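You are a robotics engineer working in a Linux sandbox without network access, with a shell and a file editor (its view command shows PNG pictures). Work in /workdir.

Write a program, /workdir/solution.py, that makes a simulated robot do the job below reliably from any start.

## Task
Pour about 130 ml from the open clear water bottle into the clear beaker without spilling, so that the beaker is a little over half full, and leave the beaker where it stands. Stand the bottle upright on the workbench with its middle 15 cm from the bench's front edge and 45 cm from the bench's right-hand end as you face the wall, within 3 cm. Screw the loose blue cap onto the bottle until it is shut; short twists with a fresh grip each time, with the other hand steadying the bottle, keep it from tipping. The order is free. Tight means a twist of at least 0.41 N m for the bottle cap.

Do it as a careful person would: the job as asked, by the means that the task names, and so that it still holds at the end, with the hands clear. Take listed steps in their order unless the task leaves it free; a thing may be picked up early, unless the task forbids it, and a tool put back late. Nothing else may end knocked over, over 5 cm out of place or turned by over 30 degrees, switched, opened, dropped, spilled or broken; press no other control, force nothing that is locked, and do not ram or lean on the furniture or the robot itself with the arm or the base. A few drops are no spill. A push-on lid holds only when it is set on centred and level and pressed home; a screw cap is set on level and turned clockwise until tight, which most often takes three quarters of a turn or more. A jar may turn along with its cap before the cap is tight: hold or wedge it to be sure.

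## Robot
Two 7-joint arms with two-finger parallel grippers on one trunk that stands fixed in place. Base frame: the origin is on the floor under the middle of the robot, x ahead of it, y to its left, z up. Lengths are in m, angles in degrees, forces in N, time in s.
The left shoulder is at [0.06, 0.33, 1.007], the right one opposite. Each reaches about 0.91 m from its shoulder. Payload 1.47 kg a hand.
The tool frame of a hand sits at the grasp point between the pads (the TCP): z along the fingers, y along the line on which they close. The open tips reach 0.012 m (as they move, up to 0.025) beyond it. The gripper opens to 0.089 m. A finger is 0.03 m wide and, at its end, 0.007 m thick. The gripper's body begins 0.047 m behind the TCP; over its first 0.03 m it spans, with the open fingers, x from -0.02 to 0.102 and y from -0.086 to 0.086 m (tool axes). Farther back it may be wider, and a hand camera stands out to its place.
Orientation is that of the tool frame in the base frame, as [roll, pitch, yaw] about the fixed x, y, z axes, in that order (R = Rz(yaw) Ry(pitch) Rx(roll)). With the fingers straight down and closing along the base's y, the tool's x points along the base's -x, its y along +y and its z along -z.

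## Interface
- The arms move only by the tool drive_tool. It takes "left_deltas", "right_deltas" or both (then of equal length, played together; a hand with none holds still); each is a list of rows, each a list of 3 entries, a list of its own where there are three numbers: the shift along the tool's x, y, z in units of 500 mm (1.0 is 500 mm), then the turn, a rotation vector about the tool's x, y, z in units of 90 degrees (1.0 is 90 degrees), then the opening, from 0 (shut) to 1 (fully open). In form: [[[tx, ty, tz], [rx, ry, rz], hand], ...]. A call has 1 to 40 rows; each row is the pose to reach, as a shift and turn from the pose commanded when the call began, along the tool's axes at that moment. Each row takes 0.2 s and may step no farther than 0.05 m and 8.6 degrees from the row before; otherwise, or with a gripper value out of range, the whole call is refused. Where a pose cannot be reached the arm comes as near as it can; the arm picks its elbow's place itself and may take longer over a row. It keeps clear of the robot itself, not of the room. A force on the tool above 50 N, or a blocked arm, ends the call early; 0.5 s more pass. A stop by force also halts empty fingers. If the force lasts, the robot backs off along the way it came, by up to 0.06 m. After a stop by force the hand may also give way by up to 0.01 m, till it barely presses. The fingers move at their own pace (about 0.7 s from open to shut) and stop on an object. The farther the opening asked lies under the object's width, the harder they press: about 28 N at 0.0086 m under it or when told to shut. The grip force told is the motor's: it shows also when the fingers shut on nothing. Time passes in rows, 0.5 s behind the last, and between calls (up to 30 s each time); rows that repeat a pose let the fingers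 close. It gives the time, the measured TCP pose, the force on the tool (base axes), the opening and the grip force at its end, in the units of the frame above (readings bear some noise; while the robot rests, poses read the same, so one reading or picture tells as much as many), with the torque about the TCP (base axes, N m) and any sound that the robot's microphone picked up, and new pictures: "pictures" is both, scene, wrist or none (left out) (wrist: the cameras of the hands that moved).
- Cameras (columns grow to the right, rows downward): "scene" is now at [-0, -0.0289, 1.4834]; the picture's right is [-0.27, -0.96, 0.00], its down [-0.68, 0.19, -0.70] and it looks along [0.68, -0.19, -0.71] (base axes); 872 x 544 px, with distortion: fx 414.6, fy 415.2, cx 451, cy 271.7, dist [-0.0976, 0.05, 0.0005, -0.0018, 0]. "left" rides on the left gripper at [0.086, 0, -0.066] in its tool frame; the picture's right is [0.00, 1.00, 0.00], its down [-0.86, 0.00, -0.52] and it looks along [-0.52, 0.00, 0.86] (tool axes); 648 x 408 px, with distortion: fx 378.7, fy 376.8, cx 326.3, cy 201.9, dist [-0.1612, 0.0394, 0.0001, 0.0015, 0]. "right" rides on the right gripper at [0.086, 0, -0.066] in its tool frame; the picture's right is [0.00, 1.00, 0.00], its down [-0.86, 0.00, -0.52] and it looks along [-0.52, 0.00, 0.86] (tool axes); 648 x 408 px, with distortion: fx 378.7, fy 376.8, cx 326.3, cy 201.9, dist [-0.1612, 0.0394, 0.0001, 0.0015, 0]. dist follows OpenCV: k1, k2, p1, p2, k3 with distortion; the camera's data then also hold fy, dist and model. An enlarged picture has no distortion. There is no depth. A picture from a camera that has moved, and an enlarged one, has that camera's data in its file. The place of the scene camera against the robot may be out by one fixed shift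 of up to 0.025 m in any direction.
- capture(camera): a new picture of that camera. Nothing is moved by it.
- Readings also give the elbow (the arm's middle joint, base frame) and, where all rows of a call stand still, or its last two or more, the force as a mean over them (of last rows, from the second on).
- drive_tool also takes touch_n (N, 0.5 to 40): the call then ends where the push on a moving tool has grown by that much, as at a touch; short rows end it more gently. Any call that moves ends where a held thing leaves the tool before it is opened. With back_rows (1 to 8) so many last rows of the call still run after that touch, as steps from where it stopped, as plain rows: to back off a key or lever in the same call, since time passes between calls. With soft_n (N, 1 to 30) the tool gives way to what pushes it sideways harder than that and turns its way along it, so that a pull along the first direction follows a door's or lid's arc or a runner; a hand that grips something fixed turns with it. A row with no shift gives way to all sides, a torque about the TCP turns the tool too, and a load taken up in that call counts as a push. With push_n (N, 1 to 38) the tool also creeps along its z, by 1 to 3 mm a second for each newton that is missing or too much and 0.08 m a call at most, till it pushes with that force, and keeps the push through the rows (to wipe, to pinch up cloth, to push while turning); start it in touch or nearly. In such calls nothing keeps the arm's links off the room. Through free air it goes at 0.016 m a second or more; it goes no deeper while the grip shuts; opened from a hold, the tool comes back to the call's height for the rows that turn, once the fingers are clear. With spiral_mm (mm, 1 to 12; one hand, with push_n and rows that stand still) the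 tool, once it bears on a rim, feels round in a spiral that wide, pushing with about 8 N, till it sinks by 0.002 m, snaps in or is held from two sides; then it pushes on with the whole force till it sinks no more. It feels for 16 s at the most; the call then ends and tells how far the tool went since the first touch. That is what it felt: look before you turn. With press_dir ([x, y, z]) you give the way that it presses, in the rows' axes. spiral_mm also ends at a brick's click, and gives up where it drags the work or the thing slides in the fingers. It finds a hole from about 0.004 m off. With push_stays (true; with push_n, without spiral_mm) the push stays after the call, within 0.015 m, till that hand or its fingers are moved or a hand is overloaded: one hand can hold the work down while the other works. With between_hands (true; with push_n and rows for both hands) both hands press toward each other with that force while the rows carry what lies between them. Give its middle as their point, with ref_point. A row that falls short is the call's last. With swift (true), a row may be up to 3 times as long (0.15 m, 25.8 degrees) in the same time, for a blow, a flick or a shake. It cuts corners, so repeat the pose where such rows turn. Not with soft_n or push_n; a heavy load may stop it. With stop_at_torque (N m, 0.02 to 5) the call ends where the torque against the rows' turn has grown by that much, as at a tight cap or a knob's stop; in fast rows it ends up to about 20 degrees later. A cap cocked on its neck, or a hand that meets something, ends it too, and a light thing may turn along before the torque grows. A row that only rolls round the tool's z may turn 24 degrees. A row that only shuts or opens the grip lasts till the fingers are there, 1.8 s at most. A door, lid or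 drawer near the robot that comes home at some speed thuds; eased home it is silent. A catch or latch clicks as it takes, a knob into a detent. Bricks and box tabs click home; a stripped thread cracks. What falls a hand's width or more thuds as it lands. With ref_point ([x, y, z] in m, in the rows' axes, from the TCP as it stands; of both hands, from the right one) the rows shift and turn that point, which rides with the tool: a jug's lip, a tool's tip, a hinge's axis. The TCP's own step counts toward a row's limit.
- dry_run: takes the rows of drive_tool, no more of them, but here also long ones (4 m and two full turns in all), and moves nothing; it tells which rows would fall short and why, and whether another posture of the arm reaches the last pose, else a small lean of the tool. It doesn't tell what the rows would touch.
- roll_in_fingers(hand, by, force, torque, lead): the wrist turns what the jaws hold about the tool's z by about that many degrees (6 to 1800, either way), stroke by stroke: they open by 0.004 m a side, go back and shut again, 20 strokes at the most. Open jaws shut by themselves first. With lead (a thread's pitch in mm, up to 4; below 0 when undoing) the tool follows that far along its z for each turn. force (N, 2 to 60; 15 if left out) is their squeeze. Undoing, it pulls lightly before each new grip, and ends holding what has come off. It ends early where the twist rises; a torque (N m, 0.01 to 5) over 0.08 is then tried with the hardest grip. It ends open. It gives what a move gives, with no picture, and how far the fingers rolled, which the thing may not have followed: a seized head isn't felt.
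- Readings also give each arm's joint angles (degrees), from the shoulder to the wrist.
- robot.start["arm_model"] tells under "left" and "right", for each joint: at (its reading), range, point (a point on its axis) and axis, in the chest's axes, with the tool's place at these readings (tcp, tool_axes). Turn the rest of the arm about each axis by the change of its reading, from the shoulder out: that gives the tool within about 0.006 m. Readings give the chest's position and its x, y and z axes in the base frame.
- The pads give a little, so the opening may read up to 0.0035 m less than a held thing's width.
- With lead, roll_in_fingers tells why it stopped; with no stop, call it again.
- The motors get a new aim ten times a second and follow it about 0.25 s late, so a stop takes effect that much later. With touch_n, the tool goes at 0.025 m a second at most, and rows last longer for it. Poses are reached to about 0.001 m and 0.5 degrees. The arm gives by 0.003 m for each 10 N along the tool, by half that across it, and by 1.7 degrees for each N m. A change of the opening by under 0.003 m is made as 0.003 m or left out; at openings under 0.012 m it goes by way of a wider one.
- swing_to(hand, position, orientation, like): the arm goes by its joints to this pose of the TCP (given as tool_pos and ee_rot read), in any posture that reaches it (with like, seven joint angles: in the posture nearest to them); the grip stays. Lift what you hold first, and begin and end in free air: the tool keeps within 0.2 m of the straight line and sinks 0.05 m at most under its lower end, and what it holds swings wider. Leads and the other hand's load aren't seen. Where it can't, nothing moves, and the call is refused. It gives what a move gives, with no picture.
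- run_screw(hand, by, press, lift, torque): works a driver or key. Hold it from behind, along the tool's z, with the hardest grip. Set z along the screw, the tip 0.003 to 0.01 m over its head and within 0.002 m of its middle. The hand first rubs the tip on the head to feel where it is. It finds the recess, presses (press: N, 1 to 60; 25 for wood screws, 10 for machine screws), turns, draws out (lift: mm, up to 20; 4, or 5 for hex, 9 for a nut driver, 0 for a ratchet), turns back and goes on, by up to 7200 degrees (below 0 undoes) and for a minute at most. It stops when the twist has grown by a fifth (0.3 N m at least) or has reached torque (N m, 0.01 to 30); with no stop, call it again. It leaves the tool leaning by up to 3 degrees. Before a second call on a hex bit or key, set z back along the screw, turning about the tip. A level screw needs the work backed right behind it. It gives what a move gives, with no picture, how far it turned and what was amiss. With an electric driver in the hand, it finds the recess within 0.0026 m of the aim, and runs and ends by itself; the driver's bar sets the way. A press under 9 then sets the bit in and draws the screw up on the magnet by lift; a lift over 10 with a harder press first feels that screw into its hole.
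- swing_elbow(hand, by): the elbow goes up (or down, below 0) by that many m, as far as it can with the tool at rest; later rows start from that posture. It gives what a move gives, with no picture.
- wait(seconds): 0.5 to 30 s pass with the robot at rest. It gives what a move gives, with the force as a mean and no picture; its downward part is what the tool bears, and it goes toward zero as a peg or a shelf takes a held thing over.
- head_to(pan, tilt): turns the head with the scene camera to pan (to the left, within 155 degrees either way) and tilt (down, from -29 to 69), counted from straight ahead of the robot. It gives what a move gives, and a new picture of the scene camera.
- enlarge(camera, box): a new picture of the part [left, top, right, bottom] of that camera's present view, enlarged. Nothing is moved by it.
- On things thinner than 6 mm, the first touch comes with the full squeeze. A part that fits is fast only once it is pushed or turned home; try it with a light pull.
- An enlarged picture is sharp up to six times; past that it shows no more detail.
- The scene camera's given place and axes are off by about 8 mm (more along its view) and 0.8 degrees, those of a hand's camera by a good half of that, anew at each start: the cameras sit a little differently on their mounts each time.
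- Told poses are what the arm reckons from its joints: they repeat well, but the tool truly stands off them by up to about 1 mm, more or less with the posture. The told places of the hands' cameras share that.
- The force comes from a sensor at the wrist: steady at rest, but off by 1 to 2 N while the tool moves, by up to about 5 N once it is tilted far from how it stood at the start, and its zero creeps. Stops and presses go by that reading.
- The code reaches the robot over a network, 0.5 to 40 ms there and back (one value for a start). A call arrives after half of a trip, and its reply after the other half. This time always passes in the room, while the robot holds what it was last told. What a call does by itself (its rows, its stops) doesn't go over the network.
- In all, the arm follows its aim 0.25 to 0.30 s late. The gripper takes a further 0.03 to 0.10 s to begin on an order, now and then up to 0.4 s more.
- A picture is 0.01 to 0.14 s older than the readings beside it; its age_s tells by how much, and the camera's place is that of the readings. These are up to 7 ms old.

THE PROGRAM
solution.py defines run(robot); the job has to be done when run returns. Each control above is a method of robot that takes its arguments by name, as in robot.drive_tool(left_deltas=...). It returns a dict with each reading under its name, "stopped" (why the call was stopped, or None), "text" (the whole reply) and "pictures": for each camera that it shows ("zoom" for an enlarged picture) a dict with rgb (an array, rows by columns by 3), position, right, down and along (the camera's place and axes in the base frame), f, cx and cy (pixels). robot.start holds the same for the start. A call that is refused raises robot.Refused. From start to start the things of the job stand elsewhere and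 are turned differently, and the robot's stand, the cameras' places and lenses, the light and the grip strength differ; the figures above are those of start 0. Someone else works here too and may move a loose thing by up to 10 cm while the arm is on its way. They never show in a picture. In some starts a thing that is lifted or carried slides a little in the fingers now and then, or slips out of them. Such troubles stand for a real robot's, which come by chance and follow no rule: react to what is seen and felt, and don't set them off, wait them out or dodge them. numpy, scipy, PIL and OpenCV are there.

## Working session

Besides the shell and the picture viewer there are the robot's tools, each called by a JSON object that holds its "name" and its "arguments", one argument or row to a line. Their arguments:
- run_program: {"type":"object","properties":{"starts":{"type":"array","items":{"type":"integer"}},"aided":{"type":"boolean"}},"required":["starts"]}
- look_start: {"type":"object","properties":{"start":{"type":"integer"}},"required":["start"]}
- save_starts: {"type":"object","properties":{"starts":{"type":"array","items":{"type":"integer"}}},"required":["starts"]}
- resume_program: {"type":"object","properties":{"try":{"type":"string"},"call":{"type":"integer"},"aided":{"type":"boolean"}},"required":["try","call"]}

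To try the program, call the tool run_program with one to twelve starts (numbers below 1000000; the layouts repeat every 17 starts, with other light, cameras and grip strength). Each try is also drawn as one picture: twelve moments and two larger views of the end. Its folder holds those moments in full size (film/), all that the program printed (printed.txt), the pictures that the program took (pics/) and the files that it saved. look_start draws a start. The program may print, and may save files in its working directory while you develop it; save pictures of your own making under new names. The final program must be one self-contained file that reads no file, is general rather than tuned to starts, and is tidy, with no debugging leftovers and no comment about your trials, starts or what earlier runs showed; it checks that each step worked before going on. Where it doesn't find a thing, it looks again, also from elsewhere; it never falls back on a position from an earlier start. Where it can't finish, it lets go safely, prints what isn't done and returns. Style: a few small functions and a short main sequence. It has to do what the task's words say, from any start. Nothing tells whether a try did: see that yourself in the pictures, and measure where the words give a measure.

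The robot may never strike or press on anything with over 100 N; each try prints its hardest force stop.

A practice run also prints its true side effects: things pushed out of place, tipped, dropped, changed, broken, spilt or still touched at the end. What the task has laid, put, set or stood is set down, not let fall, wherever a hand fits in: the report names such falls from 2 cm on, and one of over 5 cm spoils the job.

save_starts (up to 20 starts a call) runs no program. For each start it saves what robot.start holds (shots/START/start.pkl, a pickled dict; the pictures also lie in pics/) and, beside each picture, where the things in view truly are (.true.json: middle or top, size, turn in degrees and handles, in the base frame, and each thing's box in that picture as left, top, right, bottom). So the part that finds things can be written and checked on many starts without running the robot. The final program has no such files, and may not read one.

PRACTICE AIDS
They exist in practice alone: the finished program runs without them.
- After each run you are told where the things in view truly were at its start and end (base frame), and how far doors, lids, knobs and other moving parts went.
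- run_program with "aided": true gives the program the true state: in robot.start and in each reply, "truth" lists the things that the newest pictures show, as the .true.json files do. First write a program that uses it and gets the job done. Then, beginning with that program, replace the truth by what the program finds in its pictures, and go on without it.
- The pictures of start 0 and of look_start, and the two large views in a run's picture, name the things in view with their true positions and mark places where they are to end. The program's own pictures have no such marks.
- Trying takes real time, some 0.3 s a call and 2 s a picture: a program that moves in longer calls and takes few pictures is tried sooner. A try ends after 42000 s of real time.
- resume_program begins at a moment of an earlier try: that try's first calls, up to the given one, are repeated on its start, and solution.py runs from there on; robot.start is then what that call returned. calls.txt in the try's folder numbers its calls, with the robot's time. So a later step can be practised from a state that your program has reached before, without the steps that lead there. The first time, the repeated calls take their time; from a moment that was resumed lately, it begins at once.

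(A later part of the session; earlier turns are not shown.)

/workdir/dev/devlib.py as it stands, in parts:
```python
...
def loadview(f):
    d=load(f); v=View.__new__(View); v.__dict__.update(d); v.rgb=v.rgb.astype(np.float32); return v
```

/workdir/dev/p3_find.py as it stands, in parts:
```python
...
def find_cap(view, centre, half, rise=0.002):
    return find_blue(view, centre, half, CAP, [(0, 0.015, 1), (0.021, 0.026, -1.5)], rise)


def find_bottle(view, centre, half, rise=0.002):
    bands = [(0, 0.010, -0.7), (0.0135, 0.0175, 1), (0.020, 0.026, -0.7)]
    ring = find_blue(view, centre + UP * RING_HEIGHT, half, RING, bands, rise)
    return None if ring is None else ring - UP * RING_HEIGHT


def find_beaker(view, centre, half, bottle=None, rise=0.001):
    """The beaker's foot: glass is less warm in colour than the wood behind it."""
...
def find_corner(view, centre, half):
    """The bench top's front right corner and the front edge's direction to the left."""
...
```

{"name": "run_program", "arguments": {
  "starts": [17,18,21,22,23,24,25,28,31],
  "aided": true
}}

```text
start 17: the program ran to its end; ended at 32 s after 20 calls; force stops 0; side effects: none; picture: runs/006_start17/film.png
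truly, at the start (base frame, m): water bottle middle [0.599, 0.051, 0.944], turned 29.0 degrees; beaker middle [0.607, -0.21, 0.893], turned 145.0 degrees; workbench middle [0.95, 0.7, 0.425], turned -90.0 degrees
truly, at the end (base frame, m): water bottle middle [0.599, 0.051, 0.944], turned 29.0 degrees; beaker middle [0.607, -0.21, 0.893], turned 145.0 degrees; workbench middle [0.95, 0.7, 0.425], turned -90.0 degrees; solder wire middle [0.888, 0.048, 0.876]; bottle cap middle [0.69, 0.28, 0.858], turned -90.0 degrees; solder spool middle [0.92, 0.045, 0.888], turned to -0.0 degrees (shut 0.0, open 360.0)
truly, parts that move: solder spool turns from 0 (shut) to 360 (open) degrees: -0 at the start, -0 to -0 on the way, -0 at the end

start 18: the program crashed; ended at 0 s after 1 calls; force stops 0; side effects: none; picture: runs/006_start18/film.png
truly, at the start (base frame, m): water bottle middle [0.593, -0.046, 0.944], turned 149.0 degrees; beaker middle [0.62, -0.341, 0.893], turned 40.0 degrees; workbench middle [0.9, 0.6, 0.425], turned -90.0 degrees
truly, at the end (base frame, m): water bottle middle [0.593, -0.046, 0.944], turned 149.0 degrees; beaker middle [0.62, -0.341, 0.893], turned 40.0 degrees; workbench middle [0.9, 0.6, 0.425], turned -90.0 degrees
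Traceback (most recent call last):
  File "solution.py", line 477, in run
    rig.swing('right',[0.40,-0.38,1.14],sideways(-20),[20,-10,5,150,-140,45,140])
    ~~~~~~~~~^^^^^^^^^^^^^^^^^^^^^^^^^^^^^^^^^^^^^^^^^^^^^^^^^^^^^^^^^^^^^^^^^^^^
  File "solution.py", line 403, in swing
    stopped = self.call("swing_to", hand=hand, position=list(place), orientation=angles, like=like)["stopped"]
              ~~~~~~~~~^^^^^^^^^^^^^^^^^^^^^^^^^^^^^^^^^^^^^^^^^^^^^^^^^^^^^^^^^^^^^^^^^^^^^^^^^^^^
  File "solution.py", line 352, in call
    reply = getattr(self.robot, name)(**arguments)
Refused: it found no way there; nothing moved

start 21: the program crashed; ended at 35 s after 19 calls; force stops 0; side effects: none; picture: runs/006_start21/film.png
truly, at the start (base frame, m): water bottle middle [0.637, 0.009, 0.944], turned 95.0 degrees; beaker middle [0.827, -0.184, 0.893], turned -106.0 degrees; workbench middle [1.0, 0.7, 0.425], turned -90.0 degrees
truly, at the end (base frame, m): water bottle middle [0.637, 0.009, 0.944], turned 95.0 degrees; beaker middle [0.827, -0.184, 0.893], turned -106.0 degrees; workbench middle [1.0, 0.7, 0.425], turned -90.0 degrees; solder wire middle [0.938, 0.048, 0.876]; solder spool middle [0.97, 0.045, 0.888], turned to -0.0 degrees (shut 0.0, open 360.0); iron cord middle [0.952, 0.068, 0.857]; solder reel stand middle [0.97, 0.045, 0.874], turned -90.0 degrees; brass tip cleaner middle [0.96, 0.14, 0.863], turned -90.0 degrees; cell charger middle [0.98, -0.155, 0.868], turned -90.0 degrees; bottle cap middle [0.74, 0.28, 0.858], turned -90.0 degrees; lithium cell middle [1.048, -0.075, 0.862], turned -90.0 degrees; soldering iron middle [1.029, 0.225, 0.891], turned 0.0 degrees; lithium cell middle [1.083, -0.075, 0.862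], turned -90.0 degrees; cell tray middle [1.1, -0.075, 0.855], turned -90.0 degrees; lithium cell middle [1.117, -0.075, 0.862], turned -90.0 degrees
truly, parts that move: solder spool turns from 0 (shut) to 360 (open) degrees: -0 at the start, -0 to -0 on the way, -0 at the end
Traceback (most recent call last):
  File "solution.py", line 492, in run
    rig.move('left',eye-R@CAMERA_PLACE,R); show(rig,'watch','left'); rig.tag='watch'; rig.view('left',k+UP*.04,0.07)
    ~~~~~~~~^^^^^^^^^^^^^^^^^^^^^^^^^^^^^
  File "solution.py", line 386, in move
    self.follow(hand, [(start + s * (place - start), start_axes @ turn(s * spin)) for s in eased(seconds)])
    ~~~~~~~~~~~^^^^^^^^^^^^^^^^^^^^^^^^^^^^^^^^^^^^^^^^^^^^^^^^^^^^^^^^^^^^^^^^^^^^^^^^^^^^^^^^^^^^^^^^^^^^
  File "solution.py", line 379, in follow
    raise Failed(f"the {hand} hand did not reach its pose")
<run_path>.Failed: the left hand did not reach its pose

start 22: the program ran to its end; ended at 32 s after 20 calls; force stops 0; side effects: none; picture: runs/006_start22/film.png
truly, at the start (base frame, m): water bottle middle [0.676, -0.047, 0.944], turned 179.0 degrees; beaker middle [0.679, -0.143, 0.893], turned -105.0 degrees; workbench middle [0.9, 0.65, 0.425], turned -90.0 degrees
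truly, at the end (base frame, m): water bottle middle [0.676, -0.047, 0.944], turned 179.0 degrees; beaker middle [0.679, -0.143, 0.893], turned -105.0 degrees; workbench middle [0.9, 0.65, 0.425], turned -90.0 degrees; bottle cap middle [0.64, 0.23, 0.858], turned -90.0 degrees; solder wire middle [0.838, -0.002, 0.876]; solder spool middle [0.87, -0.005, 0.888], turned to -0.0 degrees (shut 0.0, open 360.0); iron cord middle [0.852, 0.018, 0.857]; brass tip cleaner middle [0.86, 0.09, 0.863], turned -90.0 degrees; solder reel stand middle [0.87, -0.005, 0.874], turned -90.0 degrees; soldering iron middle [0.929, 0.175, 0.891], turned 0.0 degrees; cell charger middle [0.88, -0.205, 0.868], turned -90.0 degrees; lithium cell middle [0.948, -0.125, 0.862], turned -90.0 degrees; left bay's plus spring middle [0.927, -0.192, 0.88], slid to -0.0 (shut 0.0, open 0.002)
truly, parts that move: solder spool turns from 0 (shut) to 360 (open) degrees: -0 at the start, -0 to -0 on the way, -0 at the end; left bay's plus spring slides from 0 (shut) to 2 (open) mm: -0 at the start, -0 to -0 on the way, -0 at the end

start 23: the program ran to its end; ended at 34 s after 20 calls; force stops 0; side effects: none; picture: runs/006_start23/film.png
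truly, at the start (base frame, m): water bottle middle [0.673, 0.037, 0.944], turned 44.0 degrees; beaker middle [0.651, -0.269, 0.893], turned -116.0 degrees; workbench middle [0.95, 0.65, 0.425], turned -90.0 degrees
truly, at the end (base frame, m): water bottle middle [0.673, 0.037, 0.944], turned 44.0 degrees; beaker middle [0.651, -0.269, 0.893], turned -116.0 degrees; workbench middle [0.95, 0.65, 0.425], turned -90.0 degrees; solder wire middle [0.888, -0.002, 0.876]; solder spool middle [0.92, -0.005, 0.888], turned to -0.0 degrees (shut 0.0, open 360.0); iron cord middle [0.902, 0.018, 0.857]; bottle cap middle [0.69, 0.23, 0.858], turned -90.0 degrees; solder reel stand middle [0.92, -0.005, 0.874], turned -90.0 degrees; cell charger middle [0.93, -0.205, 0.868], turned -90.0 degrees
truly, parts that move: solder spool turns from 0 (shut) to 360 (open) degrees: -0 at the start, -0 to -0 on the way, -0 at the end; left bay's plus spring slides from 0 (shut) to 2 (open) mm: -0 at the start, -0 to -0 on the way, -0 at the end

start 24: the program ran to its end; ended at 32 s after 20 calls; force stops 0; side effects: none; picture: runs/006_start24/film.png
truly, at the start (base frame, m): water bottle middle [0.769, 0.007, 0.944], turned 25.0 degrees; beaker middle [0.7, -0.11, 0.893], turned 121.0 degrees; workbench middle [1.0, 0.7, 0.425], turned -90.0 degrees
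truly, at the end (base frame, m): water bottle middle [0.769, 0.007, 0.944], turned 25.0 degrees; beaker middle [0.7, -0.11, 0.893], turned 121.0 degrees; workbench middle [1.0, 0.7, 0.425], turned -90.0 degrees; bottle cap middle [0.74, 0.28, 0.858], turned -90.0 degrees; solder wire middle [0.938, 0.048, 0.876]; solder spool middle [0.97, 0.045, 0.888], turned to -0.0 degrees (shut 0.0, open 360.0); iron cord middle [0.952, 0.068, 0.857]; brass tip cleaner middle [0.96, 0.14, 0.863], turned -90.0 degrees; solder reel stand middle [0.97, 0.045, 0.874], turned -90.0 degrees
truly, parts that move: solder spool turns from 0 (shut) to 360 (open) degrees: -0 at the start, -0 to -0 on the way, -0 at the end; left bay's plus spring slides from 0 (shut) to 2 (open) mm: -0 at the start, -0 to -0 on the way, -0 at the end; right bay's plus spring slides from 0 (shut) to 2 (open) mm: -0 at the start, -0 to -0 on the way, -0 at the end

start 25: the program ran to its end; ended at 33 s after 20 calls; force stops 0; side effects: none; picture: runs/006_start25/film.png
truly, at the start (base frame, m): water bottle middle [0.711, 0.081, 0.944], turned -55.0 degrees; beaker middle [0.597, 0.008, 0.893], turned -131.0 degrees; workbench middle [0.95, 0.7, 0.425], turned -90.0 degrees
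truly, at the end (base frame, m): water bottle middle [0.711, 0.081, 0.944], turned -55.0 degrees; beaker middle [0.597, 0.008, 0.893], turned -131.0 degrees; workbench middle [0.95, 0.7, 0.425], turned -90.0 degrees; bottle cap middle [0.69, 0.28, 0.858], turned -90.0 degrees; solder wire middle [0.888, 0.048, 0.876]
truly, parts that move: solder spool turns from 0 (shut) to 360 (open) degrees: -0 at the start, -0 to -0 on the way, -0 at the end; right bay's plus spring slides from 0 (shut) to 2 (open) mm: -0 at the start, -0 to -0 on the way, -0 at the end; temperature dial turns from -100 (shut) to 100 (open) degrees: 0 at the start, 0 to 0 on the way, 0 at the end; left bay's plus spring slides from 0 (shut) to 2 (open) mm: -0 at the start, -0 to -0 on the way, -0 at the end

start 28: the program ran to its end; ended at 33 s after 20 calls; force stops 0; side effects: none; picture: runs/006_start28/film.png
truly, at the start (base frame, m): water bottle middle [0.648, -0.049, 0.944], turned 20.0 degrees; beaker middle [0.762, -0.151, 0.893], turned 26.0 degrees; workbench middle [0.95, 0.65, 0.425], turned -90.0 degrees
truly, at the end (base frame, m): water bottle middle [0.648, -0.049, 0.944], turned 20.0 degrees; beaker middle [0.762, -0.151, 0.893], turned 26.0 degrees; workbench middle [0.95, 0.65, 0.425], turned -90.0 degrees; solder wire middle [0.888, -0.002, 0.876]; solder spool middle [0.92, -0.005, 0.888], turned to -0.0 degrees (shut 0.0, open 360.0); bottle cap middle [0.69, 0.23, 0.858], turned -90.0 degrees; iron cord middle [0.902, 0.018, 0.857]; brass tip cleaner middle [0.91, 0.09, 0.863], turned -90.0 degrees; solder reel stand middle [0.92, -0.005, 0.874], turned -90.0 degrees; soldering iron middle [0.979, 0.175, 0.891], turned 0.0 degrees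; cell charger middle [0.93, -0.205, 0.868], turned -90.0 degrees; lithium cell middle [0.998, -0.125, 0.862], turned -90.0 degrees; left bay's plus spring middle [0.977, -0.192, 0.88], slid to -0.0 (shut 0.0, open 0.002); right bay's plus spring middle [0.977, -0.218, 0.88], slid to -0.0 (shut 0.0, open 0.002); iron rest middle [1.007, 0.175, 0.876], turned -90.0 degrees; lithium cell middle [1.033, -0.125, 0.862], turned -90.0 degrees
truly, parts that move: solder spool turns from 0 (shut) to 360 (open) degrees: -0 at the start, -0 to -0 on the way, -0 at the end; left bay's plus spring slides from 0 (shut) to 2 (open) mm: -0 at the start, -0 to -0 on the way, -0 at the end; right bay's plus spring slides from 0 (shut) to 2 (open) mm: -0 at the start, -0 to -0 on the way, -0 at the end

start 31: the program ran to its end; ended at 32 s after 20 calls; force stops 0; side effects: none; picture: runs/006_start31/film.png
truly, at the start (base frame, m): water bottle middle [0.612, 0.031, 0.944], turned -126.0 degrees; beaker middle [0.583, -0.072, 0.893], turned 24.0 degrees; workbench middle [0.9, 0.7, 0.425], turned -90.0 degrees; bottle cap middle [0.64, 0.28, 0.858], turned -90.0 degrees
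truly, at the end (base frame, m): water bottle middle [0.612, 0.031, 0.944], turned -126.0 degrees; beaker middle [0.583, -0.072, 0.893], turned 24.0 degrees; workbench middle [0.9, 0.7, 0.425], turned -90.0 degrees; bottle cap middle [0.64, 0.28, 0.858], turned -90.0 degrees; solder wire middle [0.838, 0.048, 0.876]; iron cord middle [0.852, 0.068, 0.857]; solder spool middle [0.87, 0.045, 0.888], turned to -0.0 degrees (shut 0.0, open 360.0); brass tip cleaner middle [0.86, 0.14, 0.863], turned -90.0 degrees; solder reel stand middle [0.87, 0.045, 0.874], turned -90.0 degrees
truly, parts that move: solder spool turns from 0 (shut) to 360 (open) degrees: -0 at the start, -0 to -0 on the way, -0 at the end; left bay's plus spring slides from 0 (shut) to 2 (open) mm: -0 at the start, -0 to -0 on the way, -0 at the end; right bay's plus spring slides from 0 (shut) to 2 (open) mm: -0 at the start, -0 to -0 on the way, -0 at the end
```

```bash
cd /workdir/dev; cat > t_find.py <<'EOF'
from devlib import *
np.set_printoptions(precision=1)
def e(a,b): return 'NONE' if a is None else str((a-b)*1000).replace(' ',',').replace(',,',',').replace(',,',',')
for d in sorted(glob.glob('/workdir/runs/006_*')):
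    V={os.path.basename(f)[:-4].split('_')[2]:loadview(f) for f in glob.glob(d+'/*.pkl')}
    if not V: continue
    T=V['all'].truth; o=[d[-2:]]; t=time.time()
    c=find_corner(V['all'],np.array([0.7,-0.15,.85]),(0.4,0.6)); o+=['C',e(c and c[0],T['corner'])]; c0=c[0] if c else T['corner']
    c=find_corner(V['corner'],c0+[.1,.1,0],(0.25,0.3)); o+=[e(c and c[0],T['corner']),c and round(c[1][0]*450,1)]
    b=find_bottle(V['areaR'],c0+[.17,.22,0],(.17,.22),0.01); o+=['B',e(b,T['bottle'])]
    for k in('b1','b2'): o+=[e(find_bottle(V[k],T['bottle']+[.01,.01,0],0.08,0.004),T['bottle'])]
    o+=['\n    K',e(find_beaker(V['areaR'],c0+[.17,.22,0],(.17,.22),b),T['beaker'])]
    for k in('beaker','watch'):
        if k in V: o+=[e(find_beaker(V[k],T['beaker']+[.01,.01,0],0.05,T['bottle']),T['beaker'])]
    o+=['cap',e(find_cap(V['areaL'],c0+[.17,.55,0],(.17,.22),0.01),T['cap']),round(time.time()-t,1)]
    print(*o)
EOF
python3 t_find.py; cat ../runs/006_start21/log.txt | cut -c1-150; grep -h "^b2\|^beaker" ../runs/006_*/log.txt | cut -d' ' -f1,5-15
```

```text
17 C [-95.1,-26.5,0.,] [,2.7,-3.,0.,] -3.0 B [,1.6,-24.6,-6.6] [1.4,1.,0.2] [0.6,0.7,0.1] 
    K [,2.1,-28.4,-1.2] [,7.4,-5.3,-2.8] [,4.5,-17.,-4.2] cap [,8.1,-21.9,-19.6] 1.4
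21 C [-139.6,-17.3,0.,] [1.,1.9,0.,] 0.3 B [-19.,-13.8,-0.1] [,2.3,1.9,-0.7] [,2.5,0.6,-0.9] 
    K NONE [,7.,2.9,-1.4] cap [,-9.3,-11.,-13.6] 1.1
22 C [-80.4,14.1,0.,] [,0.5,-1.7,0.,] -0.2 B [11.3,9.9,-6.4] [-0.2,1.4,-0.6] [,1.9,0.3,-1.2] 
    K [,7.4,14.8,-0.5] NONE NONE cap [,16.2,15.3,-14.8] 1.2
23 C [-115.3,-1.3,0.,] [-2.1,-2.7,0.,] 4.1 B [-5.7,-9.1,-8.1] [,2.4,0.1,-1.4] [,2.5,0.2,-1.4] 
    K [-14.2,-12.,-0.8] [,5.,-4.7,-1.1] NONE cap [,8.1,-6.4,-21.,] 1.1
24 C [-138.9,19.5,0.,] [-1.8,-2.2,0.,] 0.5 B [11.2,11.8,-6.1] [,2.2,0.9,-4.1] [,1.8,0.4,-4.1] 
    K [-0.7,9.8,-0.2] [,3.3,-2.3,-2.9] NONE cap [,22.3,18.8,-15.,] 1.1
25 C [-111.3,21.2,0.,] [-0.6,-4.2,0.,] 2.7 B [12.2,21.8,-0.4] [,1.8,-0.1,-0.5] [,2.1,-0.1,-1.1] 
    K [12.6,17.1,-0.5] NONE [,8.,-17.7,-4.5] cap [18.5,27.8,-9.2] 1.1
28 C [-107.6,9.5,0.,] [-0.,-0.8,0.,] 5.1 B [-2.4,2.6,-5.6] [,3.5,-2.1,-0.4] [,2.3,-1.3,-1.,] 
    K NONE [,8.1,2.,-2.5] [,6.5,-15.9,-4.9] cap [,7.1,7.8,-13.5] 1.2
31 C [-79.,16.2,0.,] [,0.4,-0.3,0.,] 2.6 B [,13.1,7.8,-18.4] [,1.5,0.2,-1.2] [,1.3,0.3,-1.1] 
    K NONE [43.,0.,1.] [,5.8,-17.1,-5.1] cap [,13.3,14.8,-25.3] 1.4
[np.True_, np.True_] [array([ 4.3517,  0.7122, -1.297 ]), array([ 2.3161, -2.2861, -0.65  ])]
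corner right t 15.4 [0.5005, -0.29, 1.1197] q [-45, -42, 33, 136, -125, -21, 143] F [0.6, -0.3, -0.7] g 0.0888 
beaker right t 18.4 [0.7004, -0.1522, 1.0894] q [-99, -69, 75, 95, -103, -27, 170] F [0.5, -0.1, -0.5] g 0.0888 
b1 right t 21.8 [0.4983, -0.004, 1.0195] q [-41, -33, 88, 137, -118, 38, 165] F [0.5, 0.0, -0.5] g 0.0888 
b2 right t 23.2 [0.5778, 0.0035, 0.9998] q [-71, -32, 110, 125, -127, 40, 170] F [0.3, 0.0, -0.4] g 0.0888 
beaker [0.4795, -0.1809, 1.0907] q [-51, -71, 52, 141, -109, -23, 157]
b2 [0.5399, 0.0396, 1.0] q [-64, -30, 109, 128, -127, 42, 169]
beaker [0.7004, -0.1522, 1.0894] q [-99, -69, 75, 95, -103, -27, 170]
b2 [0.5778, 0.0035, 0.9998] q [-71, -32, 110, 125, -127, 40, 170]
beaker [0.5513, -0.1239, 1.09] q [-62, -62, 64, 127, -105, -18, 157]
b2 [0.6164, -0.0458, 1.0002] q [-79, -33, 111, 123, -127, 40, 170]
beaker [0.528, -0.2273, 1.0895] q [-62, -66, 57, 136, -108, -19, 157]
b2 [0.6134, 0.0305, 0.9996] q [-81, -37, 116, 115, -126, 36, 170]
beaker [0.5713, -0.0961, 1.0896] q [-65, -60, 69, 121, -106, -17, 159]
b2 [0.7084, 0.0076, 0.9993] q [-98, -50, 118, 97, -120, 26, 169]
beaker [0.4676, -0.008, 1.0895] q [-43, -62, 62, 130, -104, -18, 154]
b2 [0.6516, 0.0736, 0.9998] q [-89, -47, 118, 101, -122, 28, 170]
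beaker [0.6344, -0.127, 1.0901] q [-82, -64, 73, 110, -102, -22, 161]
b2 [0.5878, -0.0492, 0.9991] q [-71, -29, 107, 129, -127, 42, 169]
beaker [0.4525, -0.0738, 1.0886] q [-40, -67, 56, 138, -107, -20, 156]
b2 [0.5523, 0.022, 1.0002] q [-66, -29, 109, 128, -128, 43, 169]
```

```bash
cd /workdir; ls; ls dev runs shots | head -100; cat dev/p1_head.py dev/p2_vision.py
```

```text
dev
pics
runs
shots
solution.py
start0
view
dev:
base.py
bundle.py
devlib.py
fingers_dev.py
hooks.py
kin.py
mont.py
mounts.json
p1_head.py
p2_vision.py
p3_find.py
p4_rig.py
s_survey.py
t_find.py
t_mount.py
t_scale.py

runs:
002_start0
003_start3
004_start3
005_start21
005_start25
005_start29
006_start17
006_start18
006_start21
006_start22
006_start23
006_start24
006_start25
006_start28
006_start31

shots:
0
1
10
11
12
13
14
15
16
2
3
4
5
6
7
8
9
"""Pour water from the bottle into the beaker, cap the bottle and stand it at its place.

The right hand holds the bottle from the side. The left hand watches the pour and handles the cap.
Lengths are in metres, angles in degrees, volumes in millilitres.
"""
import warnings

import cv2
import numpy as np
from scipy.ndimage import gaussian_filter1d, label, map_coordinates, maximum_filter
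from scipy.optimize import least_squares
from scipy.spatial.transform import Rotation

warnings.filterwarnings("ignore", message="Gimbal lock")

# The job.
POUR_ML = 131.0
GOAL_FROM_FRONT, GOAL_FROM_END = 0.15, 0.45
TWIST = 0.58

# The things, as (radius, height) of upright cylinders.
CAP = (0.017, 0.016)
RING = (0.017, 0.0016)          # the blue collar on the bottle's neck
BEAKER = (0.033, 0.085)
BEAKER_BORE, BEAKER_FLOOR = 0.0304, 0.0038
RING_HEIGHT = 0.1702
BOTTLE_HEIGHT, BOTTLE_RADIUS, MOUTH_RADIUS = 0.188, 0.033, 0.0135
BOTTLE_PROFILE = ([0.0, 0.008, 0.127, 0.166, 0.169, 0.188], [0.027, 0.033, 0.033, 0.015, 0.0135, 0.0135])
BOTTLE_GRAMS = 52.0
BENCH_HEIGHT, BENCH_THICKNESS = 0.85, 0.04

# The robot.
SHOULDER = {"left": np.array([0.06, 0.33, 1.007]), "right": np.array([0.06, -0.33, 1.007])}
FULL_OPENING = 0.0887
CAMERA_PLACE = np.array([0.0862, 0.0, -0.0663])
CAMERA_AXES = np.array([[0.0, -0.8555, -0.5178], [1.0, 0.0, 0.0], [0.0, -0.5178, 0.8555]])
UP = np.array([0.0, 0.0, 1.0])


class Failed(Exception):
    """A step that could not be done."""


# ---------------------------------------------------------------- geometry

def turn(vector):
    return Rotation.from_rotvec(vector, degrees=True).as_matrix()


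def unit(vector):
    return vector / np.linalg.norm(vector, axis=-1, keepdims=True)


def heading(yaw):
    return turn(UP * yaw)[:, 0]


def bearing(origin, point):
    return np.degrees(np.arctan2(point[1] - origin[1], point[0] - origin[0]))


def apart(a, b):
    return np.linalg.norm((np.asarray(a) - b)[..., :2], axis=-1)


def sideways(yaw, tilt=0.0, pitch=0.0):
    """Fingers level along yaw, camera on top; tilt tips a held bottle to the left."""
    level = np.array([[0.0, 0.0, 1.0], [0.0, -1.0, 0.0], [1.0, 0.0, 0.0]])
    return turn(UP * yaw) @ turn([0, pitch, 0]) @ level @ turn(UP * -tilt)


def downward(yaw, lean=0.0):
    """Fingers down, camera looking along yaw; lean swings the fingers toward yaw."""
    return turn(UP * yaw) @ turn([0, -lean, 0]) @ np.diag([-1.0, 1.0, -1.0])


# ---------------------------------------------------------------- pictures

class View:
    """A picture with its camera's place and axes (columns: right, down, along)."""

    def __init__(self, picture, place, axes):
        self.rgb = picture["rgb"].astype(np.float32)
        self.place, self.axes = place, axes
        self.focal = np.array([picture["f"], picture.get("fy", picture["f"])])
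        self.centre = np.array([picture["cx"], picture["cy"]])
        self.dist = np.array(picture.get("dist", np.zeros(5)), float)
        self.size = np.array(self.rgb.shape[1::-1])

    def project(self, points):
        local = (np.asarray(points) - self.place) @ self.axes
        depth = np.maximum(local[..., 2], 1e-3)
        x, y = np.clip(local[..., 0] / depth, -3, 3), np.clip(local[..., 1] / depth, -3, 3)
        k1, k2, p1, p2, k3 = self.dist
        r2 = x * x + y * y
        gain = 1 + r2 * (k1 + r2 * (k2 + r2 * k3))
        bent = np.stack([x * gain + 2 * p1 * x * y + p2 * (r2 + 2 * x * x),
                         y * gain + 2 * p2 * x * y + p1 * (r2 + 2 * y * y)], -1)
        return self.centre + self.focal * bent

    def shows(self, pixels, margin=0):
        return np.all((pixels >= margin) & (pixels <= self.size - 1 - margin), axis=-1)

    def scale(self, point):
        """Pixels per metre at a point."""
        return self.focal[0] / max((point - self.place) @ self.axes[:, 2], 0.02)

    def smooth(self, sigma=0.8):
        return cv2.GaussianBlur(self.rgb, (0, 0), sigma)

    def coolness(self):
        """Low on wood, higher on glass and water, whatever the light."""
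        rgb = self.smooth() + 8
        return np.log(rgb[..., 2] / rgb[..., 0])

    def blueness(self):
        rgb = self.smooth()
        return (rgb[..., 2] - np.maximum(rgb[..., 0], rgb[..., 1])) / (rgb[..., 2] + 25)

    def blue_excess(self):
        rgb = self.smooth()
        return (rgb[..., 2] - (rgb[..., 0] + rgb[..., 1]) / 2) / 255


def sample(image, pixels):
    return map_coordinates(image, [pixels[..., 1], pixels[..., 0]], order=1, mode="nearest")


def cylinder_outline(eye, foot, radius, height, frame=np.eye(3), count=24):
    """Points on the outline of cylinders as seen from eye, and the same points moved outward."""
    local = (eye - foot) @ frame
    facing = np.arctan2(local[..., 1], local[..., 0])[..., None]
    half = np.arccos(np.clip(radius / np.hypot(local[..., 0], local[..., 1]), 0, 0.999))[..., None]
    steps = np.linspace(-0.96, 0.96, count)
    near, far = facing + half * steps, facing + np.pi + (np.pi - half) * steps
    above = local[..., 2:]
    arcs = [(np.where(above > 0, near, far), 0 * steps, -1), (np.where(above > height, far, near), 0 * steps + height, 1)]
    wall = np.linspace(0.08, 0.92, max(2, int(count * height / radius / 3))) * height
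    arcs += [(facing + side * half + 0 * wall, wall, 0) for side in (-1, 1)]
    points, moved = [], []
    for angle, z, rise in arcs:
        radial = np.stack([np.cos(angle), np.sin(angle), 0 * angle], -1)
        point = radius * radial + z[:, None] * UP
        tangent = np.cross(UP, radial) if rise else UP + 0 * radial
        normal = unit(np.cross(tangent, point - local[..., None, :]))
        normal *= np.sign(np.sum(normal * (point - UP * height / 2), -1, keepdims=True))
        points.append(point)
        moved.append(point + 0.001 * normal)
    return tuple(np.concatenate(p, -2) @ frame.T + foot[..., None, :] for p in (points, moved))


def fit_outline(view, image, outline, spread, reaches, contrast):
    """Pull a model's outline onto edges where the image falls outward by at least contrast.

    outline(change) gives the outline's points and the same points moved outward; spread is
    how large each part of the change may be. Returns the change and the share that matched.
    """
    change = np.zeros(len(spread))
    for reach in reaches:
        points, outer = (view.project(p) for p in outline(change))
        normals = unit(outer - points)
        steps = np.arange(-reach - 3, reach + 3.1, 0.5)
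        profile = sample(image, points[:, None] + steps[:, None] * normals[:, None])
        fall = -gaussian_filter1d(profile, 2.0, axis=1, order=1) * 7
        best = 6 + np.argmax((fall * np.exp(-0.4 * (steps / reach) ** 2))[:, 6:-6], 1)
        before, peak, after = (fall[np.arange(len(best)), best + k] for k in (-1, 0, 1))
        nudge = np.clip(0.5 * (before - after) / np.minimum(before - 2 * peak + after, -1e-6), -1, 1)
        edges = points + (steps[best] + 0.5 * nudge)[:, None] * normals
        good = (peak > contrast) & view.shows(edges, 2)
        if good.sum() < 8:
            return change, 0.0

        def misses(trial):
            return np.sum((view.project(outline(trial)[0]) - edges) * normals, 1)[good]

        def costs(scaled):
            miss = misses(scaled * spread)
            return np.append(miss / (1 + (miss / (0.25 * reach)) ** 2) ** 0.35, 0.7 * scaled)

        change = least_squares(costs, change / spread, max_nfev=12).x * spread
    return change, np.sum(np.abs(misses(change)) < 0.5 * reaches[-1]) / len(points)


def finger_outline(half_opening):
    """The open fingers' outline in the tool frame, and the same points moved outward."""
    edges = [((0.015, 0.0072, 0.009), (0.015, 0.0072, -0.002), (0, 1, 0)),
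             ((0.015, 0.0083, -0.006), (0.015, 0.0083, -0.016), (0, 1, 0)),
             ((0.0145, 0.003, 0.0108), (0.0145, 0.006, 0.0108), (0, 0, 1)),
             ((0.009, 0.0, 0.0104), (-0.011, 0.0, 0.0104), (0, 0, 1)),
             ((-0.014, 0.0, 0.006), (-0.014, 0.0, -0.004), (-1, 0, 0))]
    points, outer = [], []
    for side in (-1, 1):
        for start, end, outward in edges:
            line = (np.linspace(start, end, 10) + [0, half_opening, 0]) * [1, side, 1]
            normal = np.cross(line[-1] - line[0], line - CAMERA_PLACE)
            normal *= np.sign(normal @ (np.array(outward) * [1, side, 1]))[:, None]
            points.append(line)
            outer.append(line + 0.001 * unit(normal))
    return np.concatenate(points), np.concatenate(outer)


def fit_mount(picture, opening):
    """A hand camera's true place and axes in the tool frame, from where it sees the fingers."""
    view = View(picture, CAMERA_PLACE, CAMERA_AXES)
    dark = -np.sqrt(view.smooth().max(2))
    model = np.array(finger_outline(opening / 2))
    shifts = np.mgrid[-12:13, -12:13, -12:13].reshape(3, -1).T * 0.001
    points, outer = (view.project(p[::2] - shifts[:, None]) for p in model)
    across = 3 * unit(outer - points)
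    fall = np.clip(sample(dark, points - across) - sample(dark, points + across), -1, 2.5)
    shift = shifts[np.argmax(fall.mean(1))]

    def outline(change):
        return (model - CAMERA_PLACE - shift - change[:3]) @ turn(change[3:]) + CAMERA_PLACE

    change, share = fit_outline(view, dark, outline, np.array([0.005] * 3 + [0.2] * 3), (5, 3, 2), 0.6)
    return CAMERA_PLACE + shift + change[:3], turn(change[3:]) @ CAMERA_AXES, share
```

```bash
cd /workdir; cat dev/p3_find.py dev/p4_rig.py
```

```text
# ---------------------------------------------------------------- finding things

def grid(centre, half, step):
    """Level points about centre, out to half (one length, or one each for x and y)."""
    x, y = (np.arange(-h, h + step / 2, step) for h in np.broadcast_to(half, 2))
    return centre + np.stack(np.meshgrid(x, y, [0.0], indexing="ij"), -1)[:, :, 0]


def peaks(score, points, least, size, count=4):
    rows, cols = np.nonzero((score == maximum_filter(score, size)) & (score > least))
    order = np.argsort(-score[rows, cols])[:count]
    return points[rows[order], cols[order]]


def fit_cylinder(view, image, foot, shape, contrast, rise, frame=np.eye(3), reach=0.005):
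    """Refine a cylinder's foot; rise is how unsure its height is. Also gives the share matched."""
    wide = max(4.0, reach * view.scale(foot))
    spread = np.array([0.01, 0.01, rise])
    change, share = fit_outline(
        view, image, lambda change: cylinder_outline(view.place, foot + change, *shape, frame),
        spread, (wide, max(3.0, wide / 2), max(3.0, wide / 4)), contrast)
    return foot + change, share


def find_blue(view, centre, half, shape, bands, rise):
    """The foot of a blue round thing; bands (from, to, weight) say how blue it is about its top."""
    step = 0.001
    tops = grid(centre + UP * shape[1], np.add(half, 0.03), step)
    pixels = view.project(tops)
    blue = np.clip(sample(view.blueness(), pixels), 0, 0.35) * view.shows(pixels)
    radius = np.hypot(*np.mgrid[-26:27, -26:27]) * step
    masks = [((radius >= low) & (radius < high), weight) for low, high, weight in bands]
    score = cv2.filter2D(blue, -1, sum(mask * weight / mask.sum() for mask, weight in masks))
    fits = [fit_cylinder(view, view.blue_excess(), top - UP * shape[1], shape, 0.04, rise)
            for top in peaks(score, tops, 0.035, 25)]
    return next((foot for foot, share in fits if share > 0.55), None)


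def find_cap(view, centre, half, rise=0.002):
    return find_blue(view, centre, half, CAP, [(0, 0.015, 1), (0.021, 0.026, -1.5)], rise)


def find_bottle(view, centre, half, rise=0.002):
    bands = [(0, 0.010, -0.7), (0.0135, 0.0175, 1), (0.020, 0.026, -0.7)]
    ring = find_blue(view, centre + UP * RING_HEIGHT, half, RING, bands, rise)
    return None if ring is None else ring - UP * RING_HEIGHT


def find_beaker(view, centre, half, bottle=None, rise=0.001):
    """The beaker's foot: glass is less warm in colour than the wood behind it."""
    cool = view.coolness()
    feet = grid(centre, half, 0.003)
    points, outer = cylinder_outline(view.place, feet, *BEAKER, count=12)
    inside, outside = (view.project(points + k * (outer - points)) for k in (-3, 3))
    score = (np.clip(sample(cool, inside) - sample(cool, outside), -0.05, 0.12) * view.shows(outside)).mean(-1)
    if bottle is not None:
        body = view.project(bottle + np.linspace(0.03, 0.12, 7)[:, None] * UP)
        gap = np.linalg.norm(view.project(feet + UP * 0.04)[:, :, None] - body, axis=-1).min(-1)
        score[(apart(feet, bottle) < 0.06) | (gap < 0.025 * view.scale(bottle))] = 0
    for foot in peaks(score, feet, 0.035, 15, 2):
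        foot, share = fit_cylinder(view, cool, foot, BEAKER, 0.03, rise)
        if share > 0.35:
            return foot
    return None


def fit_edge(points, axis):
    """The straight run among boundary points that lies across an axis, as (offset, slope)."""
    across, along = points[:, axis], points[:, 1 - axis]
    best = np.zeros(len(points), bool)
    for slope in np.linspace(-0.25, 0.25, 51):
        offsets = across - slope * along
        close = np.abs(offsets[:, None] - offsets) < 0.004
        if len(points) and close.sum(1).max() > best.sum():
            best = close[close.sum(1).argmax()]
    return np.polyfit(along[best], across[best], 1)[::-1] if best.sum() >= 30 else None


def find_corner(view, centre, half):
    """The bench top's front right corner and the front edge's direction to the left."""
    points = grid(centre, half, 0.003)
    pixels = view.project(points)
    seen = view.shows(pixels, 3)
    cool = cv2.GaussianBlur(sample(view.coolness(), pixels), (0, 0), 1.0)
    if seen.sum() < 1000:
        return None
    wood, grey = np.percentile(cool[seen], [8, 85])
    parts, count = label(seen & (cool < (wood + grey) / 2))
    if grey - wood < 0.3 or not count:
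        return None
    bench = parts == np.argmax(np.bincount(parts.ravel())[1:]) + 1
    lines = []
    for axis in (0, 1):
        mask, visible, places = (np.swapaxes(a, 0, axis) for a in (bench, seen, points))
        first, run = mask.argmax(0), np.arange(mask.shape[1])
        rim = places[first, run][(first > 0) & visible[first - 1, run]]
        if len(rim) and view.place[axis] < np.median(rim[:, axis]):
            rim += (rim - view.place) * BENCH_THICKNESS / (view.place[2] - centre[2])
        lines.append(fit_edge(rim, axis))
    if lines[0] is None or lines[1] is None:
        return None
    (front, skew), (end, lean) = lines
    x, y = np.linalg.solve([[1, -skew], [-lean, 1]], [front, end])
    return np.array([x, y, centre[2]]), unit(np.array([skew, 1.0, 0.0]))


def read_beaker(empty, filled, foot, expected):
    """Millilitres in the beaker, from where the rim of the water's surface has appeared."""
    change = filled.coolness() - empty.coolness()
    amounts = np.arange(max(15.0, expected - 45), expected + 45, 0.5)
    heights = BEAKER_FLOOR + amounts * 1e-6 / (np.pi * BEAKER_BORE ** 2)
    angles = np.radians(bearing(filled.place, foot) + np.linspace(-65, 65, 41))
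    far = foot + BEAKER_BORE * np.stack([np.cos(angles), np.sin(angles), 0 * angles], -1)
    below, above = (sample(change, filled.project(far + (heights + dz)[:, None, None] * UP))
                    for dz in (-0.001, 0.001))
    score = gaussian_filter1d(np.median(below - above, 1), 2)
    return amounts[score.argmax()] if score.max() > 0.04 else None


# ---------------------------------------------------------------- the robot

class Rig:
    """The robot's calls in base-frame terms, with its latest readings."""

    def __init__(self, robot):
        self.robot = robot
        self.now = dict(robot.start)
        self.lenses = dict(robot.start["pictures"])
        self.opening = {hand: 1.0 for hand in SHOULDER}
        self.mount = {hand: (CAMERA_PLACE, CAMERA_AXES) for hand in SHOULDER}

    def call(self, name, **arguments):
        reply = getattr(self.robot, name)(**arguments)
        self.now.update(reply)
        return reply

    def pose(self, hand):
        angles = Rotation.from_euler("xyz", self.now[hand + "_ee_rot"], degrees=True)
        return np.array(self.now[hand + "_tool_pos"]), angles.as_matrix()

    def width(self, hand):
        return self.now[hand + "_grip_width"]

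    def drive(self, hand, poses, **options):
        """Play one row for each pose; returns why it stopped, if it did."""
        place, axes = self.pose(hand)
        rows = [[(axes.T @ (p - place) / 0.5).tolist(),
                 (Rotation.from_matrix(axes.T @ a).as_rotvec(degrees=True) / 90).tolist(),
                 float(self.opening[hand])] for p, a in poses]
        return self.call("drive_tool", **{hand + "_deltas": rows}, **options)["stopped"]

    def follow(self, hand, poses):
        for first in range(0, len(poses), 40):
            stopped = self.drive(hand, poses[first:first + 40])
            if stopped:
                raise Failed(f"the {hand} hand was stopped: {stopped}")
        place, axes = self.pose(hand)
        off = Rotation.from_matrix(axes.T @ poses[-1][1]).magnitude()
        if np.linalg.norm(place - poses[-1][0]) > 0.008 or off > np.radians(4):
            raise Failed(f"the {hand} hand did not reach its pose")

    def move(self, hand, place, axes=None, speed=0.16):
        """A straight, eased move at no more than speed (m/s)."""
        start, start_axes = self.pose(hand)
        spin = Rotation.from_matrix(start_axes.T @ (start_axes if axes is None else axes)).as_rotvec(degrees=True)
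        seconds = max(np.linalg.norm(place - start) / speed, np.linalg.norm(spin) / 35)
        self.follow(hand, [(start + s * (place - start), start_axes @ turn(s * spin)) for s in eased(seconds)])

    def shift(self, hand, by, speed=0.16):
        self.move(hand, self.pose(hand)[0] + by, speed=speed)

    def lower(self, hand, depth, force):
        """Go down by up to depth; True if something was touched."""
        place, axes = self.pose(hand)
        steps = np.linspace(0, depth, min(40, int(depth / 0.0025) + 2))[1:]
        return bool(self.drive(hand, [(place - UP * s, axes) for s in steps], touch_n=force))

    def grip(self, hand, opening):
        self.opening[hand] = opening
        self.drive(hand, [self.pose(hand)] * 2)

    def swing(self, hand, place, axes, like):
        angles = Rotation.from_matrix(axes).as_euler("xyz", degrees=True).tolist()
        stopped = self.call("swing_to", hand=hand, position=list(place), orientation=angles, like=like)["stopped"]
        if stopped:
            raise Failed(f"the {hand} arm was stopped: {stopped}")

    def load(self, hand):
        """The downward force on the tool, averaged over a few small bobs."""
        place, axes = self.pose(hand)
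        forces = []
        for rise in (0.002, 0.001, 0.0):
            self.drive(hand, [(place + UP * rise, axes)] * 6)
            forces.append(-self.now[hand + "_ft_force"][2])
        return np.mean(forces)

    def turn_head(self, pan, tilt):
        self.lenses["scene"] = self.call("head_to", pan=pan, tilt=tilt)["pictures"]["scene"]

    def placed(self, camera, picture, axes=None):
        told = np.column_stack([picture["right"], picture["down"], picture["along"]])
        if camera == "scene":
            return View(picture, np.array(picture["position"]), told)
        axes = told @ CAMERA_AXES.T if axes is None else axes
        return View(picture, self.pose(camera)[0] + axes @ self.mount[camera][0], axes @ self.mount[camera][1])

    def view(self, camera, centre=None, half=None):
        """A new picture; given a box in the room (centre, half sizes), enlarged on that."""
        if centre is not None:
            whole = self.placed(camera, self.lenses[camera], None if camera == "scene" else self.pose(camera)[1])
            pixels = whole.project(centre + np.mgrid[-1:2, -1:2, -1:2].reshape(3, -1).T * half)
            low, high = np.maximum(pixels.min(0), 0), np.minimum(pixels.max(0), whole.size)
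            if np.all(high - low > 20) and np.all(high - low < 0.8 * whole.size):
                box = [int(v) for v in (*low, *high)]
                return self.placed(camera, self.call("enlarge", camera=camera, box=box)["pictures"]["zoom"])
        return self.placed(camera, self.call("capture", camera=camera)["pictures"][camera])

    def calibrate(self, hand):
        """Find how the hand's camera really sits, from the open fingers in two pictures."""
        picture = self.call("capture", camera=hand)["pictures"][hand]
        brightest = dict(picture, rgb=np.maximum(picture["rgb"], self.lenses[hand]["rgb"]))
        place, axes, share = fit_mount(brightest, self.width(hand))
        self.lenses[hand] = brightest
        if share > 0.6:
            self.mount[hand] = place, axes
        return share > 0.6


def eased(seconds):
    """Shares of a way, one for each row, that start and end gently."""
    steps = np.linspace(0, 1, max(2, int(np.ceil(1.5 * seconds / 0.2))) + 1)[1:]
    return steps - 0.5 * np.sin(2 * np.pi * steps) / (2 * np.pi)
```

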